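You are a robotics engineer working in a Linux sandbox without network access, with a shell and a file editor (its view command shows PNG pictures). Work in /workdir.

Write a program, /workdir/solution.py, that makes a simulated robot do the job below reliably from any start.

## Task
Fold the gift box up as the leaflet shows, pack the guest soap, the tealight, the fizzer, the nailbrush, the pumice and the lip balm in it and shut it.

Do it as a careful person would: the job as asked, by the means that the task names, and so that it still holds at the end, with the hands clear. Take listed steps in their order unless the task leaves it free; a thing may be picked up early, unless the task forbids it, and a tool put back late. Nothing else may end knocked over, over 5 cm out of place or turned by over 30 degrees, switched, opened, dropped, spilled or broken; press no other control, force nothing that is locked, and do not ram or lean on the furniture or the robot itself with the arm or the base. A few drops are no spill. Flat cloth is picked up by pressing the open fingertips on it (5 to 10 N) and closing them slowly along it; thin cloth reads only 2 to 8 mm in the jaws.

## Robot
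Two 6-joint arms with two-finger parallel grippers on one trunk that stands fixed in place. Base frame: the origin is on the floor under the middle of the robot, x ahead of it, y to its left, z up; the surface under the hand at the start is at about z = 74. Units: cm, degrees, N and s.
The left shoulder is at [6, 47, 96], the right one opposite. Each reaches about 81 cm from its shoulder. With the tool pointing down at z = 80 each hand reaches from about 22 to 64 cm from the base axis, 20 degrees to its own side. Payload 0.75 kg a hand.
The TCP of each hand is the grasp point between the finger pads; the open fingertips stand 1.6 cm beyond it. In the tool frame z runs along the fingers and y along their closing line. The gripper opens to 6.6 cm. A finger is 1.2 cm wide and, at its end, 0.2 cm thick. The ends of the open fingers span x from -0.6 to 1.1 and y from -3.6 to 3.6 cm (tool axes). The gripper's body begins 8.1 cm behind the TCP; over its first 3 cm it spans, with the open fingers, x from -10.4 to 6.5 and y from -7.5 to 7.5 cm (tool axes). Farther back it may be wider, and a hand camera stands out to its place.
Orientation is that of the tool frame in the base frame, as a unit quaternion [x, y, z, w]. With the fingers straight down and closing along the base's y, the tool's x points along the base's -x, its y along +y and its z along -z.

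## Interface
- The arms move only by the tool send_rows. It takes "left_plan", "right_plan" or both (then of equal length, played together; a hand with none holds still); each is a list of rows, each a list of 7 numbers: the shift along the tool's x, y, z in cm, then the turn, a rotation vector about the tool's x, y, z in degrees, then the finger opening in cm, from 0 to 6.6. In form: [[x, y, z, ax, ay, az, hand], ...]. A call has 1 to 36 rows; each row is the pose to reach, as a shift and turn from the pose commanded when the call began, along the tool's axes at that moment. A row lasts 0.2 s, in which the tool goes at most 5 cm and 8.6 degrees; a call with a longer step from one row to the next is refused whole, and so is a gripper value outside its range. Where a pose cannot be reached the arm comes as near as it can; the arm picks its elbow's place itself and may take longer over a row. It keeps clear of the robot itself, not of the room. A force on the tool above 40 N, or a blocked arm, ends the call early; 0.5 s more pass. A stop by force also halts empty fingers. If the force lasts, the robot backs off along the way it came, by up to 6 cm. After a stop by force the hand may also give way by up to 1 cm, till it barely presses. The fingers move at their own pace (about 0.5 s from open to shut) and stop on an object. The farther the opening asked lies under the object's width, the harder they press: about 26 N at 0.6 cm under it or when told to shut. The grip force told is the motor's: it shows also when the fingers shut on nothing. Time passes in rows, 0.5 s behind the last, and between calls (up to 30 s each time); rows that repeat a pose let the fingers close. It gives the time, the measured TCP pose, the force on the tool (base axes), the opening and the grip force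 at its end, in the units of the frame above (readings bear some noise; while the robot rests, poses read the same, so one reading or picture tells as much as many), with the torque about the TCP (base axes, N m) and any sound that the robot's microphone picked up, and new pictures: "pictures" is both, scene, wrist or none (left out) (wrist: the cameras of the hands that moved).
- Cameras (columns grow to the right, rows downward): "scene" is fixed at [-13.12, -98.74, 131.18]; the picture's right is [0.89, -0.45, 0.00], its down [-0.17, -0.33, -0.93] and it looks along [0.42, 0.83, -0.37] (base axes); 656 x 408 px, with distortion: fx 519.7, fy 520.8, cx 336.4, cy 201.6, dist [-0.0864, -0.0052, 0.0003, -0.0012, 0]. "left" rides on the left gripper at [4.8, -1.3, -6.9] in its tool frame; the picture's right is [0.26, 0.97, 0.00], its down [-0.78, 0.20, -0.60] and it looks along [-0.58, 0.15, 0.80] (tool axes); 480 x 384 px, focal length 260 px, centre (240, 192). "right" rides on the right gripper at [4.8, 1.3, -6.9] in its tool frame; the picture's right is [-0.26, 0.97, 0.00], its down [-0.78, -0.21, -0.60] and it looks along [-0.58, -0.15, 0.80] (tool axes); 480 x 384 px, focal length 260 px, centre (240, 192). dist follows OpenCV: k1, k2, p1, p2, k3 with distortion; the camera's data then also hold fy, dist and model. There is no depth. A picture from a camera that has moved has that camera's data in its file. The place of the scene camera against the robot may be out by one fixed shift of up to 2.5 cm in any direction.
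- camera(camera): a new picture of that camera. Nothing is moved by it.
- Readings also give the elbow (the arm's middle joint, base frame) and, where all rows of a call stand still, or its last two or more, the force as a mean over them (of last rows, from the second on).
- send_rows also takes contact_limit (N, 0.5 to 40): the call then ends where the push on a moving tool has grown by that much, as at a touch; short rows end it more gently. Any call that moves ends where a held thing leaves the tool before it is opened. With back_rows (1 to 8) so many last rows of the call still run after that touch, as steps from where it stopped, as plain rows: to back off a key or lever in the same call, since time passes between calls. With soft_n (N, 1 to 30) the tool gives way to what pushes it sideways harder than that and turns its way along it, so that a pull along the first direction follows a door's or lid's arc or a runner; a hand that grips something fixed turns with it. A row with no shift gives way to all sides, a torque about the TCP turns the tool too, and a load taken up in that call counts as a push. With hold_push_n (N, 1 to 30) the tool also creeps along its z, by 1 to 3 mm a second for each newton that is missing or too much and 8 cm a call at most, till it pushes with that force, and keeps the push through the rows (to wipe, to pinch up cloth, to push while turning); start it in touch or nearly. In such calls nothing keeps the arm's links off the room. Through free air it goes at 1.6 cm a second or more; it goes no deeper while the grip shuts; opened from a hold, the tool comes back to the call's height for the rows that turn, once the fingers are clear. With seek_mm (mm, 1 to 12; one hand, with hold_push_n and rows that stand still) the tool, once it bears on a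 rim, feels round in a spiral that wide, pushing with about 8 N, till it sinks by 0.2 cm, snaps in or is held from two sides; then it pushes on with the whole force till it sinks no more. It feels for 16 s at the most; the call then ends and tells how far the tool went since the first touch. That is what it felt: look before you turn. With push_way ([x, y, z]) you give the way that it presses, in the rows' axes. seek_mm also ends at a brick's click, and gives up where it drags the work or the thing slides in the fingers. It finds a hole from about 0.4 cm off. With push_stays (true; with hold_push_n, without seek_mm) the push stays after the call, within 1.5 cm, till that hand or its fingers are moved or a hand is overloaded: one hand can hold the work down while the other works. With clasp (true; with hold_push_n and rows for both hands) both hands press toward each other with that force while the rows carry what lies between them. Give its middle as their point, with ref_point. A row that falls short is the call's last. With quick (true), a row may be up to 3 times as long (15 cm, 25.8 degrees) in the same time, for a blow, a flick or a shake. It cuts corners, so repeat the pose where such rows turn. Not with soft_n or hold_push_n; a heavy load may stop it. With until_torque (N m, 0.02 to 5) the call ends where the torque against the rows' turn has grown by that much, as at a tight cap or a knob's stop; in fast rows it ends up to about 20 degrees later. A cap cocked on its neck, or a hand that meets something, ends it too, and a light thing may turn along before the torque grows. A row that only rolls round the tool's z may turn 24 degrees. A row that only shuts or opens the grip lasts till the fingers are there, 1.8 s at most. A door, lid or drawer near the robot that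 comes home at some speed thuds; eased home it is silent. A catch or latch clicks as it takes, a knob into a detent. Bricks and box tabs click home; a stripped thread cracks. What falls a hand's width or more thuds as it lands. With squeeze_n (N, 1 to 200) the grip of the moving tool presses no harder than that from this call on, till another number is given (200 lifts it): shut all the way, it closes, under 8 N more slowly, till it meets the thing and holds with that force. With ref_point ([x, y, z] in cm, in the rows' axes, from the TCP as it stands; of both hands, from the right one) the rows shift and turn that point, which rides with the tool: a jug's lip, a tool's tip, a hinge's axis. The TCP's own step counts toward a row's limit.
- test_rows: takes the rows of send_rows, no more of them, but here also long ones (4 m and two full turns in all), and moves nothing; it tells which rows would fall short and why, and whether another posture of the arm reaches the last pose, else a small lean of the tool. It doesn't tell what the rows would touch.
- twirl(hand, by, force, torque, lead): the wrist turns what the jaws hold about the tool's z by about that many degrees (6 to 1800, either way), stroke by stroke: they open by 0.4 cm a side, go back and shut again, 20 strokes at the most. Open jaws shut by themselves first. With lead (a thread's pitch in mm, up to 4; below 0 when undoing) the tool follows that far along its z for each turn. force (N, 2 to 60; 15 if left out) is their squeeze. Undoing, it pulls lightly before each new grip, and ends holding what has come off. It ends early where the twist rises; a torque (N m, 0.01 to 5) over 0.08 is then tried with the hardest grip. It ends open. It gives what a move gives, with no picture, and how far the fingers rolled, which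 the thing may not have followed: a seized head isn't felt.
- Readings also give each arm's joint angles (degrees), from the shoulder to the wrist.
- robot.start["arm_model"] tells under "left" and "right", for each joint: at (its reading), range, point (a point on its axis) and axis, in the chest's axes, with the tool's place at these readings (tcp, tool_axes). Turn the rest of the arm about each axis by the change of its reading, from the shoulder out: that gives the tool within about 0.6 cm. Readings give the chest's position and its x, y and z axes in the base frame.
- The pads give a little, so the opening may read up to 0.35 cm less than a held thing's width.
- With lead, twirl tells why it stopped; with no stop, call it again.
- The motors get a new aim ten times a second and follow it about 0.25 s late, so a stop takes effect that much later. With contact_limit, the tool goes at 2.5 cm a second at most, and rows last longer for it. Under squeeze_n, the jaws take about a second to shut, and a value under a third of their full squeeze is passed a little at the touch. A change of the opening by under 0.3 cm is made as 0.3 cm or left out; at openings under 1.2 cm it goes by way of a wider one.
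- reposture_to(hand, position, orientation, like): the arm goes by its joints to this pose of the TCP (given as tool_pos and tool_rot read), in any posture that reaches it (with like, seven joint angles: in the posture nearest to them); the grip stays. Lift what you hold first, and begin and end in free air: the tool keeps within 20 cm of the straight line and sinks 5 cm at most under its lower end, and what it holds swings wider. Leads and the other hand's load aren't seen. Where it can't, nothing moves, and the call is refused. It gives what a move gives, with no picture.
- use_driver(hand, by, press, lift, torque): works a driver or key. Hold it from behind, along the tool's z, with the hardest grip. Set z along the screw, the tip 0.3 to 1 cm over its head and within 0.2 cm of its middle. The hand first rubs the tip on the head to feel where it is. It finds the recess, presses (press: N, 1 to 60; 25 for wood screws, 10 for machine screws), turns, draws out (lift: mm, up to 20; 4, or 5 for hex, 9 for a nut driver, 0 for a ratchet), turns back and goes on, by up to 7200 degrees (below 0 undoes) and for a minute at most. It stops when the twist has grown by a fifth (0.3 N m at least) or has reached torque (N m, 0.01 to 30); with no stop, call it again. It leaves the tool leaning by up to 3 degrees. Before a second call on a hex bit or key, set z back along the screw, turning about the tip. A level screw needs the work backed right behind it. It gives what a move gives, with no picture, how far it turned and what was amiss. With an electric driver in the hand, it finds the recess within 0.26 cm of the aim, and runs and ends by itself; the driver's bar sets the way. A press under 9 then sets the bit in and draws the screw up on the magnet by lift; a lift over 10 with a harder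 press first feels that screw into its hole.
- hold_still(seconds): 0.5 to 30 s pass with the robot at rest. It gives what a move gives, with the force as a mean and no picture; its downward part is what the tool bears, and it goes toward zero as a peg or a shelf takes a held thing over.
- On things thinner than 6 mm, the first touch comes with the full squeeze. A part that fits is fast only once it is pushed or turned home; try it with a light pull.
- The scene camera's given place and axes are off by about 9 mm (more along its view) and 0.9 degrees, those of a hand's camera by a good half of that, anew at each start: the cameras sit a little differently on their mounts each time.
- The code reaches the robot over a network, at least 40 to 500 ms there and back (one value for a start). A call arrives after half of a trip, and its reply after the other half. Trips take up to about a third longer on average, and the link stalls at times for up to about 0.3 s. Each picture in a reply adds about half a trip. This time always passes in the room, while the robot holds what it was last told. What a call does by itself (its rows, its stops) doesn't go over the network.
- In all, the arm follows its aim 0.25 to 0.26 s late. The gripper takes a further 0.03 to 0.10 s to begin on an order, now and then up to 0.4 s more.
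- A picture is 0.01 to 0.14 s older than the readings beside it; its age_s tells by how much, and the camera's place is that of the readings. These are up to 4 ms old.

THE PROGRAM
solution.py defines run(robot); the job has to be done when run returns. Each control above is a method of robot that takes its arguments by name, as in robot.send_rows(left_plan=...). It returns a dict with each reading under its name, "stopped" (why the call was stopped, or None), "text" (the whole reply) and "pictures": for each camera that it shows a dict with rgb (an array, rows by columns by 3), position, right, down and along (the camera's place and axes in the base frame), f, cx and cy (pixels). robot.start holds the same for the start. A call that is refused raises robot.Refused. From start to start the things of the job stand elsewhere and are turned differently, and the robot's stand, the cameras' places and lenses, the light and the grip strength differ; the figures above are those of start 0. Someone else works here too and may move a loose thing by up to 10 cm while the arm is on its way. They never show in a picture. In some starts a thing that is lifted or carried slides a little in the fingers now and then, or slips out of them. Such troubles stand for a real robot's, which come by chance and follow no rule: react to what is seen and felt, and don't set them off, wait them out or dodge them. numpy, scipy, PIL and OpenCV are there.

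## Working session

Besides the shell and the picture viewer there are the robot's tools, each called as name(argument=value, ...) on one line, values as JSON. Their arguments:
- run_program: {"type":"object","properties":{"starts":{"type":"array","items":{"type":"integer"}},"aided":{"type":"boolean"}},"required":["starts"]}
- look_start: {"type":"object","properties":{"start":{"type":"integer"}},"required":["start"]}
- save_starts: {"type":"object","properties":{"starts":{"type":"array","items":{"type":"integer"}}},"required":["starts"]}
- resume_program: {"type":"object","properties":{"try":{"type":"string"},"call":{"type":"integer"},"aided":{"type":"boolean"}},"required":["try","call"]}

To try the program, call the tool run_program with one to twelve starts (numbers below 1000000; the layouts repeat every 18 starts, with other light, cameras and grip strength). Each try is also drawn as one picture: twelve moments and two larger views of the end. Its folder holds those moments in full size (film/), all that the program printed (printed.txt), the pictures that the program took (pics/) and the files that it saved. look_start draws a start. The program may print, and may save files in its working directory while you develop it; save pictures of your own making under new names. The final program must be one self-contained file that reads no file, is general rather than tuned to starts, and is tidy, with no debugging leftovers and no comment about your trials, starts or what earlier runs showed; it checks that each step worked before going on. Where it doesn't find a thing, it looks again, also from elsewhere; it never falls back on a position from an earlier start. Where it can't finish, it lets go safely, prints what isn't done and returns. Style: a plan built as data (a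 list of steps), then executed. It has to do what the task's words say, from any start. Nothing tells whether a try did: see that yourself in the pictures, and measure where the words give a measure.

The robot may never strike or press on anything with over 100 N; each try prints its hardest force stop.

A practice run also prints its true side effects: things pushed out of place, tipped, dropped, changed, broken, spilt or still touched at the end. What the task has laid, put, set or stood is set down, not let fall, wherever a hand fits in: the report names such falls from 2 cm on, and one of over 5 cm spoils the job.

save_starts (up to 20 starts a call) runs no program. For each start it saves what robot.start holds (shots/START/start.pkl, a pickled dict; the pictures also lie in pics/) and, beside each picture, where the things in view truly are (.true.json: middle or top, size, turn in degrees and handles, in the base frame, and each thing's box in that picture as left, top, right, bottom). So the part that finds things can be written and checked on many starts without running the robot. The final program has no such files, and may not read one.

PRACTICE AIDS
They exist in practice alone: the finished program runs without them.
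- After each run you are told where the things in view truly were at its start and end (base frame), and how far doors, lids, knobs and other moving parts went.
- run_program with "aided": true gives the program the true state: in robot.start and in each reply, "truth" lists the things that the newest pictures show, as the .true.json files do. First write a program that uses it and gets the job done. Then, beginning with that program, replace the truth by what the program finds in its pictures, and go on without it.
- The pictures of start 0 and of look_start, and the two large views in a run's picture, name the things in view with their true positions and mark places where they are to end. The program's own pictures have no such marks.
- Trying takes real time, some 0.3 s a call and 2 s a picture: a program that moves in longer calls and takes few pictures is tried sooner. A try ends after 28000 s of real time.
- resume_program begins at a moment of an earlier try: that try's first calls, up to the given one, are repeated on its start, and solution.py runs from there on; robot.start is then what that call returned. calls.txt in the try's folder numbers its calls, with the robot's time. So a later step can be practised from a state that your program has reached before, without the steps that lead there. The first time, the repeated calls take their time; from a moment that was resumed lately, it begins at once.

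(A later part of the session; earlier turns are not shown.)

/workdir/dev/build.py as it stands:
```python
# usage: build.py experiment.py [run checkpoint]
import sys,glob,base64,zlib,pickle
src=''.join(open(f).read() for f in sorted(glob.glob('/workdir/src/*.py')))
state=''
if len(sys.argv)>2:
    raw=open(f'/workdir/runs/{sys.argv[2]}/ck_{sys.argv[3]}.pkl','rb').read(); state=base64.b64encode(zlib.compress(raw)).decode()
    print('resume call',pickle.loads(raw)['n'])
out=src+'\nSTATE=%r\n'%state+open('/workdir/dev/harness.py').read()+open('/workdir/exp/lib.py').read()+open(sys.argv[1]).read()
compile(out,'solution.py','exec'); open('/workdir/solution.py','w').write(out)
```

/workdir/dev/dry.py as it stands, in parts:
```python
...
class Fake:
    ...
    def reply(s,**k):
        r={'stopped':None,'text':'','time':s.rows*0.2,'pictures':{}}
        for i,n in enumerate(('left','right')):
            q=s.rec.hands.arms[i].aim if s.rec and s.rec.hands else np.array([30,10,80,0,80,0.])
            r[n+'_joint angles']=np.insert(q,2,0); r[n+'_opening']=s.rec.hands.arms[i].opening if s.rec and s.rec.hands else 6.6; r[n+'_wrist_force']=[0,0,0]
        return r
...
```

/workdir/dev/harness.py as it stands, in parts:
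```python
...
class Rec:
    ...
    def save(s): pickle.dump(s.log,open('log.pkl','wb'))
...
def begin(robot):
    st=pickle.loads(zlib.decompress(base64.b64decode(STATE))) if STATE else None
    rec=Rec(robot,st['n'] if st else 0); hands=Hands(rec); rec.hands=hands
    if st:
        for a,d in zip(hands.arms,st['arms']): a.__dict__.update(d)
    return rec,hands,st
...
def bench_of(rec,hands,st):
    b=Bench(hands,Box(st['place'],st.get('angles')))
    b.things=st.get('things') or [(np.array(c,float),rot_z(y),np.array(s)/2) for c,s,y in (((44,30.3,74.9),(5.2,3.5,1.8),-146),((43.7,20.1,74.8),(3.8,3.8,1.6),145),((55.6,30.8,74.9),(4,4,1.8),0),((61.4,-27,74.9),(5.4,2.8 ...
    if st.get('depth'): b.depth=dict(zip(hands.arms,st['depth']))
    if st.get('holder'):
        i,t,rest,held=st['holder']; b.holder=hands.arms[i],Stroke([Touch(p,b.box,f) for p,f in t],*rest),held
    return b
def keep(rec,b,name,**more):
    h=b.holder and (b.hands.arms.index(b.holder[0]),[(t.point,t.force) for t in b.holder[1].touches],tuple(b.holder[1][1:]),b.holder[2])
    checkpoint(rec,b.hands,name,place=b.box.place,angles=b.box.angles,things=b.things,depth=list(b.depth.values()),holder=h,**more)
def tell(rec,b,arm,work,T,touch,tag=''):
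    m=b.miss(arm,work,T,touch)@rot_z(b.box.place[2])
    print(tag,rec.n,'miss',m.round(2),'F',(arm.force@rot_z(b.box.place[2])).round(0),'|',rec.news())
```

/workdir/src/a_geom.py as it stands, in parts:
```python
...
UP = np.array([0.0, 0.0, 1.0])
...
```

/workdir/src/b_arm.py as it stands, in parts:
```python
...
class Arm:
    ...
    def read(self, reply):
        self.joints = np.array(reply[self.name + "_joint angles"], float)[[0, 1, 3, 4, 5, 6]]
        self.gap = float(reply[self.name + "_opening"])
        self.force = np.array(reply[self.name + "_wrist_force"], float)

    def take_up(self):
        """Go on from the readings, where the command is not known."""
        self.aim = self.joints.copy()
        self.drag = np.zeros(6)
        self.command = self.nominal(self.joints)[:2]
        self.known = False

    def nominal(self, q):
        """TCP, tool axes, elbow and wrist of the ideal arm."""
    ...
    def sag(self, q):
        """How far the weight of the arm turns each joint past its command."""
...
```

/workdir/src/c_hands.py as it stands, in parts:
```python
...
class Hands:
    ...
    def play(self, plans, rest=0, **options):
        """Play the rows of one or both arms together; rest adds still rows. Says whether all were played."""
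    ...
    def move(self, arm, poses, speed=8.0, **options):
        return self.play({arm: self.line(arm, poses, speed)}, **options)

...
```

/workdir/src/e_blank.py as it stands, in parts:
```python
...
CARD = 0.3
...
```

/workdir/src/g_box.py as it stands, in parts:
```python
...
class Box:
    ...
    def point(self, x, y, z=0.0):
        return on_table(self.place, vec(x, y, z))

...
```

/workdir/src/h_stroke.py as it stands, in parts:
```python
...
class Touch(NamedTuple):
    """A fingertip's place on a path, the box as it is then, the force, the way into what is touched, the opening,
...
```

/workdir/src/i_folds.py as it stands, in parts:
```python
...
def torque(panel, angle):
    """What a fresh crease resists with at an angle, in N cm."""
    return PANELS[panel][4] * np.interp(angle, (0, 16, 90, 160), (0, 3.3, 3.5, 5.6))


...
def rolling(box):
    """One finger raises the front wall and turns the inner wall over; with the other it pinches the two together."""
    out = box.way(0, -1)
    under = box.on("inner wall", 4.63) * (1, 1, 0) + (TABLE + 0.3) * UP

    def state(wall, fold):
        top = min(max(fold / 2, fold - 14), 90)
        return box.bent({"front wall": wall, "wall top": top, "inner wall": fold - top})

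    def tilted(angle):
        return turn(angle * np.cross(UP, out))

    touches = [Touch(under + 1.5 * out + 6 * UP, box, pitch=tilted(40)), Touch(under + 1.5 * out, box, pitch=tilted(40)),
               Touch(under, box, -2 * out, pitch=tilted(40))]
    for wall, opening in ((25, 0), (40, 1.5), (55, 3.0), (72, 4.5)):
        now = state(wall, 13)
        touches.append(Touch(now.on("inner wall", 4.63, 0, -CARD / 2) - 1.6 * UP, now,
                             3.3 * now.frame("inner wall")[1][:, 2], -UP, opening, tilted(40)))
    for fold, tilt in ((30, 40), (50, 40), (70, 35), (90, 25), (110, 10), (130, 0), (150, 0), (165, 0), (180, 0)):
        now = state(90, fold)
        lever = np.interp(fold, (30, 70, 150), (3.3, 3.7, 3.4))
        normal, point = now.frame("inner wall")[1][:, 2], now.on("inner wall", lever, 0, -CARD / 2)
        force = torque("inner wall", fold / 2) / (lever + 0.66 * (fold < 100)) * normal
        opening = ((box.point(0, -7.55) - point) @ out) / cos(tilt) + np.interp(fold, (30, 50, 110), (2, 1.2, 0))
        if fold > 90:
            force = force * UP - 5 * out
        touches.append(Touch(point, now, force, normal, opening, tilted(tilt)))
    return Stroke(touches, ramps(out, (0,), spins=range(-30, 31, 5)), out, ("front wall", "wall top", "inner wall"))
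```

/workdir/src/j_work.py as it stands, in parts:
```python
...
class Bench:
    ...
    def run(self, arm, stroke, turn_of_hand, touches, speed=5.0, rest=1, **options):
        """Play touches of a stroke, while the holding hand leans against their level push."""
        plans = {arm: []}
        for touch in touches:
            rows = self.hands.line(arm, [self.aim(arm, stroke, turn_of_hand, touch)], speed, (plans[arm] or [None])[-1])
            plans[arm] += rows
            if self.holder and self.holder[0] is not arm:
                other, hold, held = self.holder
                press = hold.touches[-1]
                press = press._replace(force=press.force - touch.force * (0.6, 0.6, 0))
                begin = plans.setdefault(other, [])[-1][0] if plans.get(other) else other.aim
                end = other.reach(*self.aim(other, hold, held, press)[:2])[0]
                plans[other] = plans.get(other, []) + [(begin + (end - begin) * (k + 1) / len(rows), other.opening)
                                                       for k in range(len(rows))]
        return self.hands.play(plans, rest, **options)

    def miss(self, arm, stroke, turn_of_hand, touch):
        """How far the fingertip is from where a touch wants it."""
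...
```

resume_program(try="038_start2", call=91, aided=true)

```text
start 2: the program ran to its end; ended at 300 s after 20 calls; force stops 0; side effects: gift box is still touched; picture: runs/039_start2/film.png
truly, at the start (base frame, cm): gift box middle [44.0, -4.9, 74.1], turned 172.0 degrees; guest soap middle [44.0, 30.3, 74.9], turned -146.0 degrees; gift box inside top [44.0, -5.1, 74.3], turned 172.0 degrees; tealight middle [43.7, 20.1, 74.8], turned 145.0 degrees; fizzer middle [55.6, 30.8, 74.9], turned -121.0 degrees; nailbrush middle [61.4, -27.0, 74.9], turned 167.0 degrees; pumice middle [54.0, -47.4, 74.9], turned -47.0 degrees; lip balm middle [44.0, -40.2, 74.9], turned 29.0 degrees; gift box right front ear middle [34.0, 6.6, 74.1], turned to -0.0 degrees (shut 90.0, open 0.0); gift box inner wall middle [46.1, 10.0, 74.1], turned to 0.0 degrees (shut 90.0, open 0.0); gift box wall top middle [45.8, 7.4, 74.1], turned to -0.0 degrees (shut 90.0, open 0.0); gift box front wall middle [45.4, 4.8, 74.1], turned to -0.0 degrees (shut 90.0, open 0.0); gift box right back ear middle [31.3, -12.9, 74.1], turned to 0.0 degrees (shut 90.0, open 0.0); gift box right side middle [32.6, -3.3, 74.1], turned to 0.0 degrees (shut 90.0, open 0.0); gift box right lid wing middle [30.9, -22.6, 74.1], turned to 0.0 degrees (shut 90.0, open 0.0); gift box back wall middle [42.7, -14.6, 74.1], turned to -0.0 degrees (shut 90.0, open 0.0)
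truly, at the end (base frame, cm): gift box middle [37.6, -6.3, 74.1], turned 175.0 degrees; guest soap middle [44.0, 30.3, 74.9], turned -146.0 degrees; gift box inside top [37.6, -6.4, 74.3], turned 175.0 degrees; tealight middle [43.7, 20.1, 74.8], turned 145.0 degrees; fizzer middle [55.6, 30.8, 74.9], turned -121.0 degrees; nailbrush middle [61.4, -27.0, 74.9], turned 167.0 degrees; pumice middle [54.0, -47.4, 74.9], turned -47.0 degrees; lip balm middle [44.0, -40.2, 74.9], turned 29.0 degrees; gift box inner wall middle [38.3, 2.0, 80.0], turned to 32.2 degrees (shut 90.0, open 0.0); gift box back wall middle [36.7, -16.0, 74.2], turned to 0.0 degrees (shut 90.0, open 0.0); gift box wall top middle [38.5, 3.9, 78.2], turned to 56.4 degrees (shut 90.0, open 0.0); gift box left side middle [46.7, -7.1, 76.5], turned to 89.5 degrees (shut 90.0, open 0.0); gift box right side middle [28.4, -5.4, 76.5], turned to 89.9 degrees (shut 90.0, open 0.0); gift box front wall middle [38.4, 2.6, 76.0], turned to 52.1 degrees (shut 90.0, open 0.0); gift box left front ear middle [44.4, 0.4, 76.5], turned to 87.0 degrees (shut 90.0, open 0.0); gift box right front ear middle [32.0, 1.5, 76.5], turned to 87.3 degrees (shut 90.0, open 0.0)
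truly, parts that move: gift box right front ear turns from 90 (shut) to 0 (open) degrees: -0 at the start, -34.9 to 161.2 on the way, 87.3 at the end; gift box inner wall turns from 90 (shut) to 0 (open) degrees: 0 at the start, -1.1 to 60.5 on the way, 32.2 at the end; gift box wall top turns from 90 (shut) to 0 (open) degrees: -0 at the start, -1.5 to 98 on the way, 56.4 at the end; gift box front wall turns from 90 (shut) to 0 (open) degrees: -0 at the start, -0 to 90.6 on the way, 52.1 at the end; gift box right back ear turns from 90 (shut) to 0 (open) degrees: 0 at the start, -34.9 to 0 on the way, -34.9 at the end; gift box right side turns from 90 (shut) to 0 (open) degrees: 0 at the start, 0 to 90 on the way, 89.9 at the end; gift box right lid wing turns from 90 (shut) to 0 (open) degrees: 0 at the start, 0 to 0 on the way, 0 at the end; gift box back wall turns from 90 (shut) to 0 (open) degrees: -0 at the start, -0 to -0 on the way, 0 at the end
cast 0.34 left hold 0 lean 5
 98 BW=0 FW=8 IW=0 LFE=84 LS=89 RFE=86 RS=90 WT=-0 box [37.4, -6.0, 74.1] 176.0 tilt 0
checkpoint rollstart call 98 t 267.1
roll gap 4.51/4.50 99 miss [0.07 0.12 0.13] F [  6. -10.   4.] | FW=73 IW=7 LFE=88 LS=87 RFE=88 RS=89 WT=8 box= [37.5, -6.1, 74.1] 175.0 tilt 0
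roll gap 4.45/4.42 100 miss [ 0.56  0.02 -0.66] F [  6. -12.   3.] | FW=91 IW=12 LFE=90 RFE=90 WT=22
roll gap 5.21/5.28 101 miss [ 0.6  -0.07 -0.75] F [  8. -13.   5.] | LFE=91 WT=45
roll gap 5.88/5.83 102 miss [ 0.46 -0.15 -0.75] F [  7. -10.   5.] | LFE=93 RFE=91 WT=66
roll gap 5.28/5.27 103 miss [ 0.43 -0.23 -0.82] F [  9. -10.   5.] | IW=11 LS=89 RFE=90 WT=89
roll gap 4.34/4.26 104 miss [ 0.37  0.01 -0.62] F [  8. -14.   5.] | FW=90 IW=18 LBE=-33 LFE=90 LS=90 RS=90 WT=98
  !! 105 stopped in row 3 (left hand): the held thing left the tool; the commanded pose is now the measured one []
roll gap 3.65/3.57 105 miss [ 0.32 -0.13 -0.28] F [-2.  4.  2.] | IW=34
roll gap 2.79/2.64 106 miss [0.21 0.17 0.5 ] F [-4.  0.  4.] | IW=43 box= [37.5, -6.2, 74.1] 175.0 tilt 0
roll gap 2.05/1.83 107 miss [0.24 0.29 0.84] F [-8.  7. -4.] | IW=55
roll gap 1.85/0.96 108 miss [0.15 0.6  1.11] F [-11.  13.  -5.] | IW=60 WT=97
checkpoint pinched call 108 t 292.1
shut gap 1.83 109 miss [0.16 0.58 1.1 ] F [ 11. -12.   1.] | RBE=-35 box= [37.6, -6.2, 74.1] 175.0 tilt 0
opened FW=88 IW=50 WT=95 box= [37.6, -6.3, 74.1] 175.0 tilt 0
up FW=52 IW=32 LFE=87 RFE=87 WT=56
```

```bash
cd /workdir; python3 - <<'E'
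p='src/b_arm.py'; s=open(p).read()
s=s.replace("self.command = self.nominal(self.joints)[:2]","self.command = self.nominal(self.joints - self.sag(self.joints))[:2]")
open(p,'w').write(s)
p='src/j_work.py'; s=open(p).read()
s=s.replace('''        return self.hands.play(plans, rest, **options)

    def miss''','''        plans = {mover: rows for mover, rows in plans.items()
                 if mover is arm or max(np.abs(q - mover.aim).max() for q, _ in rows) > 0.15}
        return self.hands.play(plans, rest, **options)

    def miss''')
open(p,'w').write(s)
p='src/i_folds.py'; s=open(p).read()
s=s.replace("(110, 10), (130, 0), (150, 0), (165, 0), (180, 0)):","(110, 10), (128, 0), (143, 0)):")
s=s.replace("lever = np.interp(fold, (30, 70, 150), (3.3, 3.7, 3.4))","lever = np.interp(fold, (30, 110, 143), (3.3, 3.4, 4.4))")
s=s.replace("force = torque(\"inner wall\", fold / 2) / (lever + 0.66 * (fold < 100)) * normal","force = 24 / lever * normal")
s=s.replace('''        touches.append(Touch(point, now, force, normal, opening, tilted(tilt)))
''','''        touches.append(Touch(point, now, force, normal, opening, tilted(tilt)))
    for opening, press in ((3.3, 7), (2.5, 2), (1.8, 0), (1.2, 0)):
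        touches.append(Touch(box.point(0, opening - 7.55, CARD), now, -press * UP - 4 * out, opening=opening))
''')
open(p,'w').write(s)
p='dev/harness.py'; s=open(p).read()
s=s.replace("for a,d in zip(hands.arms,st['arms']): a.__dict__.update(d)","for a,d in zip(hands.arms,st['arms']): a.__dict__.update(d)")
open(p,'w').write(s)
E
cat > exp/e22.py <<'E'
def run(robot):
    rec,hands,st=begin(robot); b=bench_of(rec,hands,st); arm=hands.left; T=st['T']
    try:
        w=rolling(b.box); t=w.touches
        for i,j in ((1,11),(11,12),(12,13),(13,14),(14,15),(15,16),(16,17),(17,18)):
            b.run(arm,w,T,t[i:j],3,pictures='scene'); tell(rec,b,arm,w,T,t[j-1],'roll gap %.2f/%.2f'%(arm.gap,arm.opening))
        keep(rec,b,'pinched',T=T)
        e=t[-1]._replace(opening=0.01,point=b.box.point(0,-7.05,CARD))
        for dz in (0,0,0.8,1.4,0):
            b.run(arm,w,T,[e._replace(point=e.point+dz*UP)],3,3,pictures='scene'); tell(rec,b,arm,w,T,e,'shut gap %.2f %.0f N'%(arm.gap,hands.reply.get('left_finger_force',0)))
        tip,rot=arm.goal
        b.hands.move(arm,[(tip,rot,2.5),(tip,rot,2.5),(tip,rot,2.5)],pictures='scene'); print('opened',rec.news())
        b.hands.move(arm,[(tip+7*UP,rot,2.5)],pictures='both'); print('up',rec.news())
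        keep(rec,b,'rolled',T=T)
    finally: rec.save()
E
python3 dev/build.py exp/e22.py 039_start2 rollstart; python3 dev/dry.py
```

```text
resume call 98
dry ok, 30 s

left min [ 33.  28.  55.  -4.  27. -40.] max [ 59.  57. 114.  84.  68.  59.] step [2. 4. 7. 9. 7. 9.]
right min [ 36.  44.  98.  62.  43. 130.] max [ 37.  45.  98.  62.  43. 130.] step [0. 0. 0. 0. 0. 0.]
```

```bash
cd /workdir && ls && wc -l src/*.py exp/lib.py dev/harness.py && cat exp/e22.py
```

```text
dev
exp
pics
runs
shots
solution.py
src
start0
v
   95 src/a_geom.py
  131 src/b_arm.py
  122 src/c_hands.py
   59 src/d_view.py
  150 src/e_blank.py
   55 src/f_survey.py
   92 src/g_box.py
  115 src/h_stroke.py
  112 src/i_folds.py
  138 src/j_work.py
   55 exp/lib.py
   66 dev/harness.py
 1190 total
def run(robot):
    rec,hands,st=begin(robot); b=bench_of(rec,hands,st); arm=hands.left; T=st['T']
    try:
        w=rolling(b.box); t=w.touches
        for i,j in ((1,11),(11,12),(12,13),(13,14),(14,15),(15,16),(16,17),(17,18)):
            b.run(arm,w,T,t[i:j],3,pictures='scene'); tell(rec,b,arm,w,T,t[j-1],'roll gap %.2f/%.2f'%(arm.gap,arm.opening))
        keep(rec,b,'pinched',T=T)
        e=t[-1]._replace(opening=0.01,point=b.box.point(0,-7.05,CARD))
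        for dz in (0,0,0.8,1.4,0):
            b.run(arm,w,T,[e._replace(point=e.point+dz*UP)],3,3,pictures='scene'); tell(rec,b,arm,w,T,e,'shut gap %.2f %.0f N'%(arm.gap,hands.reply.get('left_finger_force',0)))
        tip,rot=arm.goal
        b.hands.move(arm,[(tip,rot,2.5),(tip,rot,2.5),(tip,rot,2.5)],pictures='scene'); print('opened',rec.news())
        b.hands.move(arm,[(tip+7*UP,rot,2.5)],pictures='both'); print('up',rec.news())
        keep(rec,b,'rolled',T=T)
    finally: rec.save()
```

```bash
cd /workdir && cat src/a_geom.py src/b_arm.py src/c_hands.py
```

```text
from typing import NamedTuple

import numpy as np
import cv2
from scipy.ndimage import map_coordinates
from scipy.spatial.distance import cdist
from scipy.spatial.transform import Rotation

TABLE = 74.0
UP = np.array([0.0, 0.0, 1.0])


class Failed(Exception):
    """A step could not be done."""


# ---------------------------------------------------------------- geometry

def vec(*parts):
    return np.array(parts, float)


def unit(v):
    v = np.asarray(v, float)
    return v / np.linalg.norm(v)


def cos(angle):
    return np.cos(np.radians(angle))


def sin(angle):
    return np.sin(np.radians(angle))


def heading(v):
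    return float(np.degrees(np.arctan2(v[1], v[0])))


def wrap(angle):
    return (angle + 180.0) % 360.0 - 180.0


def rot_x(a):
    c, s = cos(a), sin(a)
    return np.array([[1, 0, 0], [0, c, -s], [0, s, c]])


def rot_y(a):
    c, s = cos(a), sin(a)
    return np.array([[c, 0, s], [0, 1, 0], [-s, 0, c]])


def rot_z(a):
    c, s = cos(a), sin(a)
    return np.array([[c, -s, 0], [s, c, 0], [0, 0, 1]])


def turn(v):
    """The matrix of a rotation vector in degrees."""
    x, y, z = v
    angle = (x * x + y * y + z * z) ** 0.5
    if angle < 1e-9:
        return np.eye(3)
    k = np.array([[0, -z, y], [z, 0, -x], [-y, x, 0]]) / angle
    return np.eye(3) + sin(angle) * k + (1 - cos(angle)) * (k @ k)


def turn_vector(rot):
    return Rotation.from_matrix(rot).as_rotvec(degrees=True)


def tool_axes(along, back):
    """The tool's axes from the way its fingers point and the side that its camera is on."""
    z = unit(along)
    x = unit(back - z * (back @ z))
    return np.column_stack([x, np.cross(z, x), z])


def leaning(azimuth, lean, roll):
    """Fingers that point down but for a lean toward an azimuth; at no roll the camera is under them."""
    return rot_z(azimuth) @ rot_y(180 - lean) @ rot_z(roll)


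def solve(residuals, guess, mean, spread, noise, reach, rounds=3):
    """Gauss-Newton with a prior, in which residuals beyond reach count less. Gives values and covariance."""
    x = np.array(guess, float)
    for _ in range(rounds):
        r = residuals(x)
        jac = np.column_stack([(residuals(x + step) - r) / 1e-3 for step in np.diag(spread * 1e-3)])
        weight = 1 / (1 + (r / reach) ** 2) / noise ** 2
        normal = jac.T @ (jac * weight[:, None]) + np.eye(len(x))
        x = x - spread * np.linalg.solve(normal, jac.T @ (weight * r) + (x - mean) / spread)
    return x, np.linalg.inv(normal) * np.outer(spread, spread)


# ---------------------------------------------------------------- the arms

UPPER_ARM = vec(6, 0, 30)
FOREARM = 30.0
WRIST_TO_TCP = 20.0
TIP = vec(0.4, 0, 1.6)
WIDE_OPEN = 6.6
JOINT_RANGE = np.array([[-170, 170], [-100, 66], [19, 172], [-168, 168], [10, 120], [-168, 168]])
JOINT_FRICTION = vec(0.27, 0.74, 0.48, 0.25, 0.13, 0.35)
JOINT_SAG = vec(0, 1.6, 0.53, 0.48, 0.3, 0)
JOINT_GIVE = vec(0.85, 0.25, 0.15, 0.5, 0.25, 1.0)
# Joint offsets, shift and tilt of the shoulder, shift and turn of the camera on its mount.
CALIBRATION_SPREAD = vec(1.5, 1.5, 1.5, 4, 3, 4, 0.8, 0.8, 0.8, 0.5, 0.5, 0.5, 0.5, 0.6, 0.4, 0.4, 0.4)


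class Arm:
    """An arm's kinematics, its calibration and what it was last told. Poses are those of the fingertips."""

    def __init__(self, name, reply):
        self.name = name
        self.sign = 1 if name == "right" else -1
        self.shoulder = vec(6, -47 * self.sign, 96)
        self.calibration = np.zeros(len(CALIBRATION_SPREAD))
        self.opening = WIDE_OPEN
        self.steady = False
        self.read(reply)
        self.take_up()

    def read(self, reply):
        self.joints = np.array(reply[self.name + "_joint angles"], float)[[0, 1, 3, 4, 5, 6]]
        self.gap = float(reply[self.name + "_opening"])
        self.force = np.array(reply[self.name + "_wrist_force"], float)

    def take_up(self):
        """Go on from the readings, where the command is not known."""
        self.aim = self.joints.copy()
        self.drag = np.zeros(6)
        self.command = self.nominal(self.joints - self.sag(self.joints))[:2]
        self.known = False

    def nominal(self, q):
        """TCP, tool axes, elbow and wrist of the ideal arm."""
        upper = rot_z(self.sign * q[0]) @ rot_y(q[1])
        elbow = self.shoulder + upper @ UPPER_ARM
        fore = upper @ rot_y(q[2])
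        wrist = elbow + FOREARM * fore[:, 2]
        rot = fore @ rot_z(self.sign * q[3]) @ rot_y(q[4]) @ rot_z(self.sign * q[5])
        return wrist + WRIST_TO_TCP * rot[:, 2], rot, elbow, wrist

    def pose(self, q=None, calibration=None):
        """Where the fingertips truly are at these readings."""
        c = self.calibration if calibration is None else calibration
        tcp, rot, _, _ = self.nominal((self.joints if q is None else q) + c[:6])
        tilt = turn((c[9], c[10], 0))
        return self.shoulder + c[6:9] + tilt @ (tcp + rot @ TIP - self.shoulder), tilt @ rot

    @property
    def goal(self):
        return self.pose(self.aim)

    def mount(self, calibration=None):
        """The camera's place and axes, from the fingertips."""
        c = self.calibration if calibration is None else calibration
        s = self.sign
        axes = np.array([[-0.2565 * s, -0.775, -0.5775], [0.9665, -0.2058 * s, -0.1531 * s], [0, -0.5975, 0.8019]])
        return vec(4.8, 1.3 * s, -6.9) - TIP + c[11:14], turn(c[14:17]) @ axes

    def camera(self, q, calibration=None):
        tip, rot = self.pose(q, calibration)
        place, axes = self.mount(calibration)
        return tip + rot @ place, rot @ axes

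    def reach(self, tips, rots):
        """The readings at which the fingertips have these poses, and how far inside its range each lies."""
        c = self.calibration
        tilt = turn((c[9], c[10], 0))
        rots = tilt.T @ np.asarray(rots)
        wrist = (np.asarray(tips) - self.shoulder - c[6:9]) @ tilt - rots @ (TIP + WRIST_TO_TCP * UP)
        upper = np.linalg.norm(UPPER_ARM)
        crank = np.arctan2(UPPER_ARM[0], UPPER_ARM[2])
        stretch = (np.sum(wrist ** 2, -1) - upper ** 2 - FOREARM ** 2) / (2 * upper * FOREARM)
        bend = np.arccos(np.clip(stretch, -1, 1))
        azimuth = np.arctan2(wrist[..., 1], wrist[..., 0])
        rise = (np.arctan2(np.hypot(wrist[..., 0], wrist[..., 1]), wrist[..., 2])
                - np.arctan2(FOREARM * np.sin(bend), upper + FOREARM * np.cos(bend)))
        ca, sa, cp, sp = np.cos(azimuth), np.sin(azimuth), np.cos(rise + bend), np.sin(rise + bend)
        fore = np.stack([np.stack([ca * cp, sa * cp, -sp], -1), np.stack([-sa, ca, 0 * ca], -1),
                         np.stack([ca * sp, sa * sp, cp], -1)], -2)
        m = fore @ rots
        q = np.degrees(np.stack([self.sign * azimuth, rise - crank, bend + crank,
                                 self.sign * np.arctan2(m[..., 1, 2], m[..., 0, 2]),
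                                 np.arccos(np.clip(m[..., 2, 2], -1, 1)),
                                 self.sign * np.arctan2(m[..., 2, 1], -m[..., 2, 0])], -1)) - c[:6]
        margin = np.minimum(q - JOINT_RANGE[:, 0], JOINT_RANGE[:, 1] - q).min(-1)
        return q, margin - 100 * np.maximum(stretch - 1, 0)

    def sag(self, q):
        """How far the weight of the arm turns each joint past its command."""
        _, rot, elbow, wrist = self.nominal(q)
        base = rot_z(self.sign * q[0])
        fore = base @ rot_y(q[1] + q[2])
        hand = 9 * rot[:, 2]

        def moment(axis, lever):
            return lever[0] * axis[1] - lever[1] * axis[0]

        beyond_elbow = 1.3 * (wrist - elbow) + 0.9 * hand
        return JOINT_SAG * vec(0, moment(base[:, 1], 2.1 * (elbow - self.shoulder) + beyond_elbow) / 100,
                               moment(base[:, 1], beyond_elbow) / 50,
                               self.sign * moment(fore[:, 2], hand) / 9,
                               moment((fore @ rot_z(self.sign * q[3]))[:, 1], hand) / 9, 0)

    def pressing(self, tip, rot, force):
        """The pose to aim at so that the soft arm bears on what it touches here with this force."""
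        q = self.reach(tip, rot)[0]
        return self.pose(q + self.give(q) @ force)

    def give(self, q):
        """How far each joint yields to a newton along each axis at the fingertips."""
        levers = np.array([self.pose(q + step)[0] for step in 0.01 * np.eye(6)]) - self.pose(q)[0]
        return JOINT_GIVE[:, None] * levers / np.radians(0.01) / 100

    def order(self, q):
        """Aim at these readings: the command makes up for sag and for friction the way each joint turns."""
        if not self.steady:
            self.drag = np.clip(self.drag + (q - self.aim) / (0.3 * JOINT_FRICTION), -1, 1)
        self.aim = q
        self.command = self.nominal(q - self.sag(q) + JOINT_FRICTION * self.drag)[:2]
        return self.command


HAND_CORNERS = np.array([(x, y, z) for x, y in ((-10.8, 2.5), (-10.8, -2.5), (6.1, 2.5), (6.1, -2.5), (-2, 7.5), (2, 7.5),
                                                (-2, -7.5), (2, -7.5)) for z in (-9.7, -13)] + [(0, 3.5, 0), (0, -3.5, 0)])


def between(a, b, count):
    """Poses from just after a up to b, along a straight line."""
    spin = turn_vector(a[1].T @ b[1])
    return [(a[0] + (b[0] - a[0]) * t, a[1] @ turn(spin * t)) for t in np.arange(1, count + 1) / count]


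class Hands:
    """Plays paths of both arms as rows and keeps the last reply."""

    def __init__(self, robot):
        self.robot = robot
        self.reply = robot.start
        self.left, self.right = self.arms = [Arm(name, robot.start) for name in ("left", "right")]

    def other(self, arm):
        return self.left if arm is self.right else self.right

    def take(self, reply):
        self.reply = reply
        for arm in self.arms:
            arm.read(reply)

    def anchor(self, arm):
        """Make the arm's command known by giving it outright; the hand has to be in free air."""
        if arm.known:
            return
        tcp, rot = arm.order(arm.aim)
        like = np.insert(arm.aim, 2, 0)
        self.take(self.robot.reposture_to(hand=arm.name, position=tcp.tolist(), like=like.tolist(),
                                          orientation=Rotation.from_matrix(rot).as_quat().tolist()))
        arm.known = True

    def line(self, arm, poses, speed, start=None):
        """Rows (readings, opening) through poses (tip, axes[, opening]) at a speed in cm a second."""
        rows = []
        last, opening = (arm.goal, arm.opening) if start is None else (arm.pose(start[0]), start[1])
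        for pose in poses:
            count = int(np.ceil(max(np.linalg.norm(pose[0] - last[0]) / min(0.2 * speed, 2.5),
                                    np.linalg.norm(turn_vector(last[1].T @ pose[1])) / 5, 1) - 1e-6))
            steps = between(last, pose, count)
            q, margin = arm.reach([s[0] for s in steps], [s[1] for s in steps])
            if margin.min() < -4:
                raise Failed("the %s arm can't reach %s" % (arm.name, np.round(pose[0], 1)))
            openings = np.linspace(opening, pose[2] if len(pose) > 2 else opening, count + 1)[1:]
            rows += zip(q, openings)
            last, opening = pose, openings[-1]
        return rows

    def swing(self, arm, q, opening, start=None, above=TABLE + 7):
        """Rows that take the joints evenly to these readings, with the shoulder raised to stay above a height."""
        begin = arm.aim if start is None else start[0]

        def lowest(joints):
            tip, rot = arm.pose(joints)
            return tip[2] + (HAND_CORNERS @ rot[2]).min()

        def course(t, lift):
            return begin + (q - begin) * t - vec(0, lift * np.sin(np.pi * t), 0, 0, 0, 0)

        times = np.linspace(0, 1, 9)
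        above = min(above, lowest(begin), lowest(q)) - 0.1
        lift = next((k for k in range(0, 30, 2) if all(lowest(course(t, k)) > above for t in times)), 30)
        poses = [arm.nominal(course(t, lift))[:2] for t in times]
        pace = max(max(np.linalg.norm(b[0] - a[0]) / 4.5, np.linalg.norm(turn_vector(a[1].T @ b[1])) / 13)
                   for a, b in zip(poses, poses[1:]))
        count = int(np.ceil(max(8 * pace, np.abs(q - begin).max() / 14, 1)))
        return [(course(t, lift), opening) for t in np.arange(1, count + 1) / count]

    def follow(self, arm, course, opening):
        """Rows along a course of joint readings, as few as the pace allows."""
        poses = [arm.nominal(q)[:2] for q in course]
        pace = max(max(np.linalg.norm(b[0] - a[0]) / 4.5, np.linalg.norm(turn_vector(a[1].T @ b[1])) / 13)
                   for a, b in zip(poses, poses[1:]))
        count = int(np.ceil(max((len(course) - 1) * pace, np.abs(course[-1] - course[0]).max() / 14, 1)))
        times, known = np.arange(1, count + 1) / count, np.linspace(0, 1, len(course))
        return [(np.array([np.interp(t, known, joint) for joint in np.transpose(course)]), opening) for t in times]

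    def play(self, plans, rest=0, **options):
        """Play the rows of one or both arms together; rest adds still rows. Says whether all were played."""
        plans = {arm: rows for arm, rows in plans.items() if rows}
        if not plans:
            return True
        length = max(map(len, plans.values())) + rest
        plans = {arm: rows + rows[-1:] * (length - len(rows)) for arm, rows in plans.items()}
        pictures = options.pop("pictures", None)
        for first in range(0, length, 36):
            call = dict(options)
            if pictures and first + 36 >= length:
                call["pictures"] = pictures
            for arm, rows in plans.items():
                last = tcp, rot = arm.command
                call[arm.name + "_plan"] = plan = []
                for q, opening in rows[first:first + 36]:
                    now = arm.order(q)
                    if (np.linalg.norm(now[0] - last[0]) > 4.9
                            or np.linalg.norm(turn_vector(last[1].T @ now[1])) > 8.4):
                        call["quick"] = True
                    plan.append([*map(float, rot.T @ (now[0] - tcp)), *map(float, turn_vector(rot.T @ now[1])),
                                 float(np.clip(opening, 0, WIDE_OPEN))])
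                    last, arm.opening = now, opening
            self.take(self.robot.send_rows(**call))
            if self.reply["stopped"] or "out of reach" in self.reply["text"]:
                for arm in plans:
                    arm.take_up()
                return False
        return True

    def move(self, arm, poses, speed=8.0, **options):
        return self.play({arm: self.line(arm, poses, speed)}, **options)

    def view(self, arm):
        """What the arm's camera sees now."""
        picture = self.reply.get("pictures", {}).get(arm.name)
        if picture is None:
            picture = self.robot.camera(camera=arm.name)["pictures"][arm.name]
        return View(picture, arm)
```

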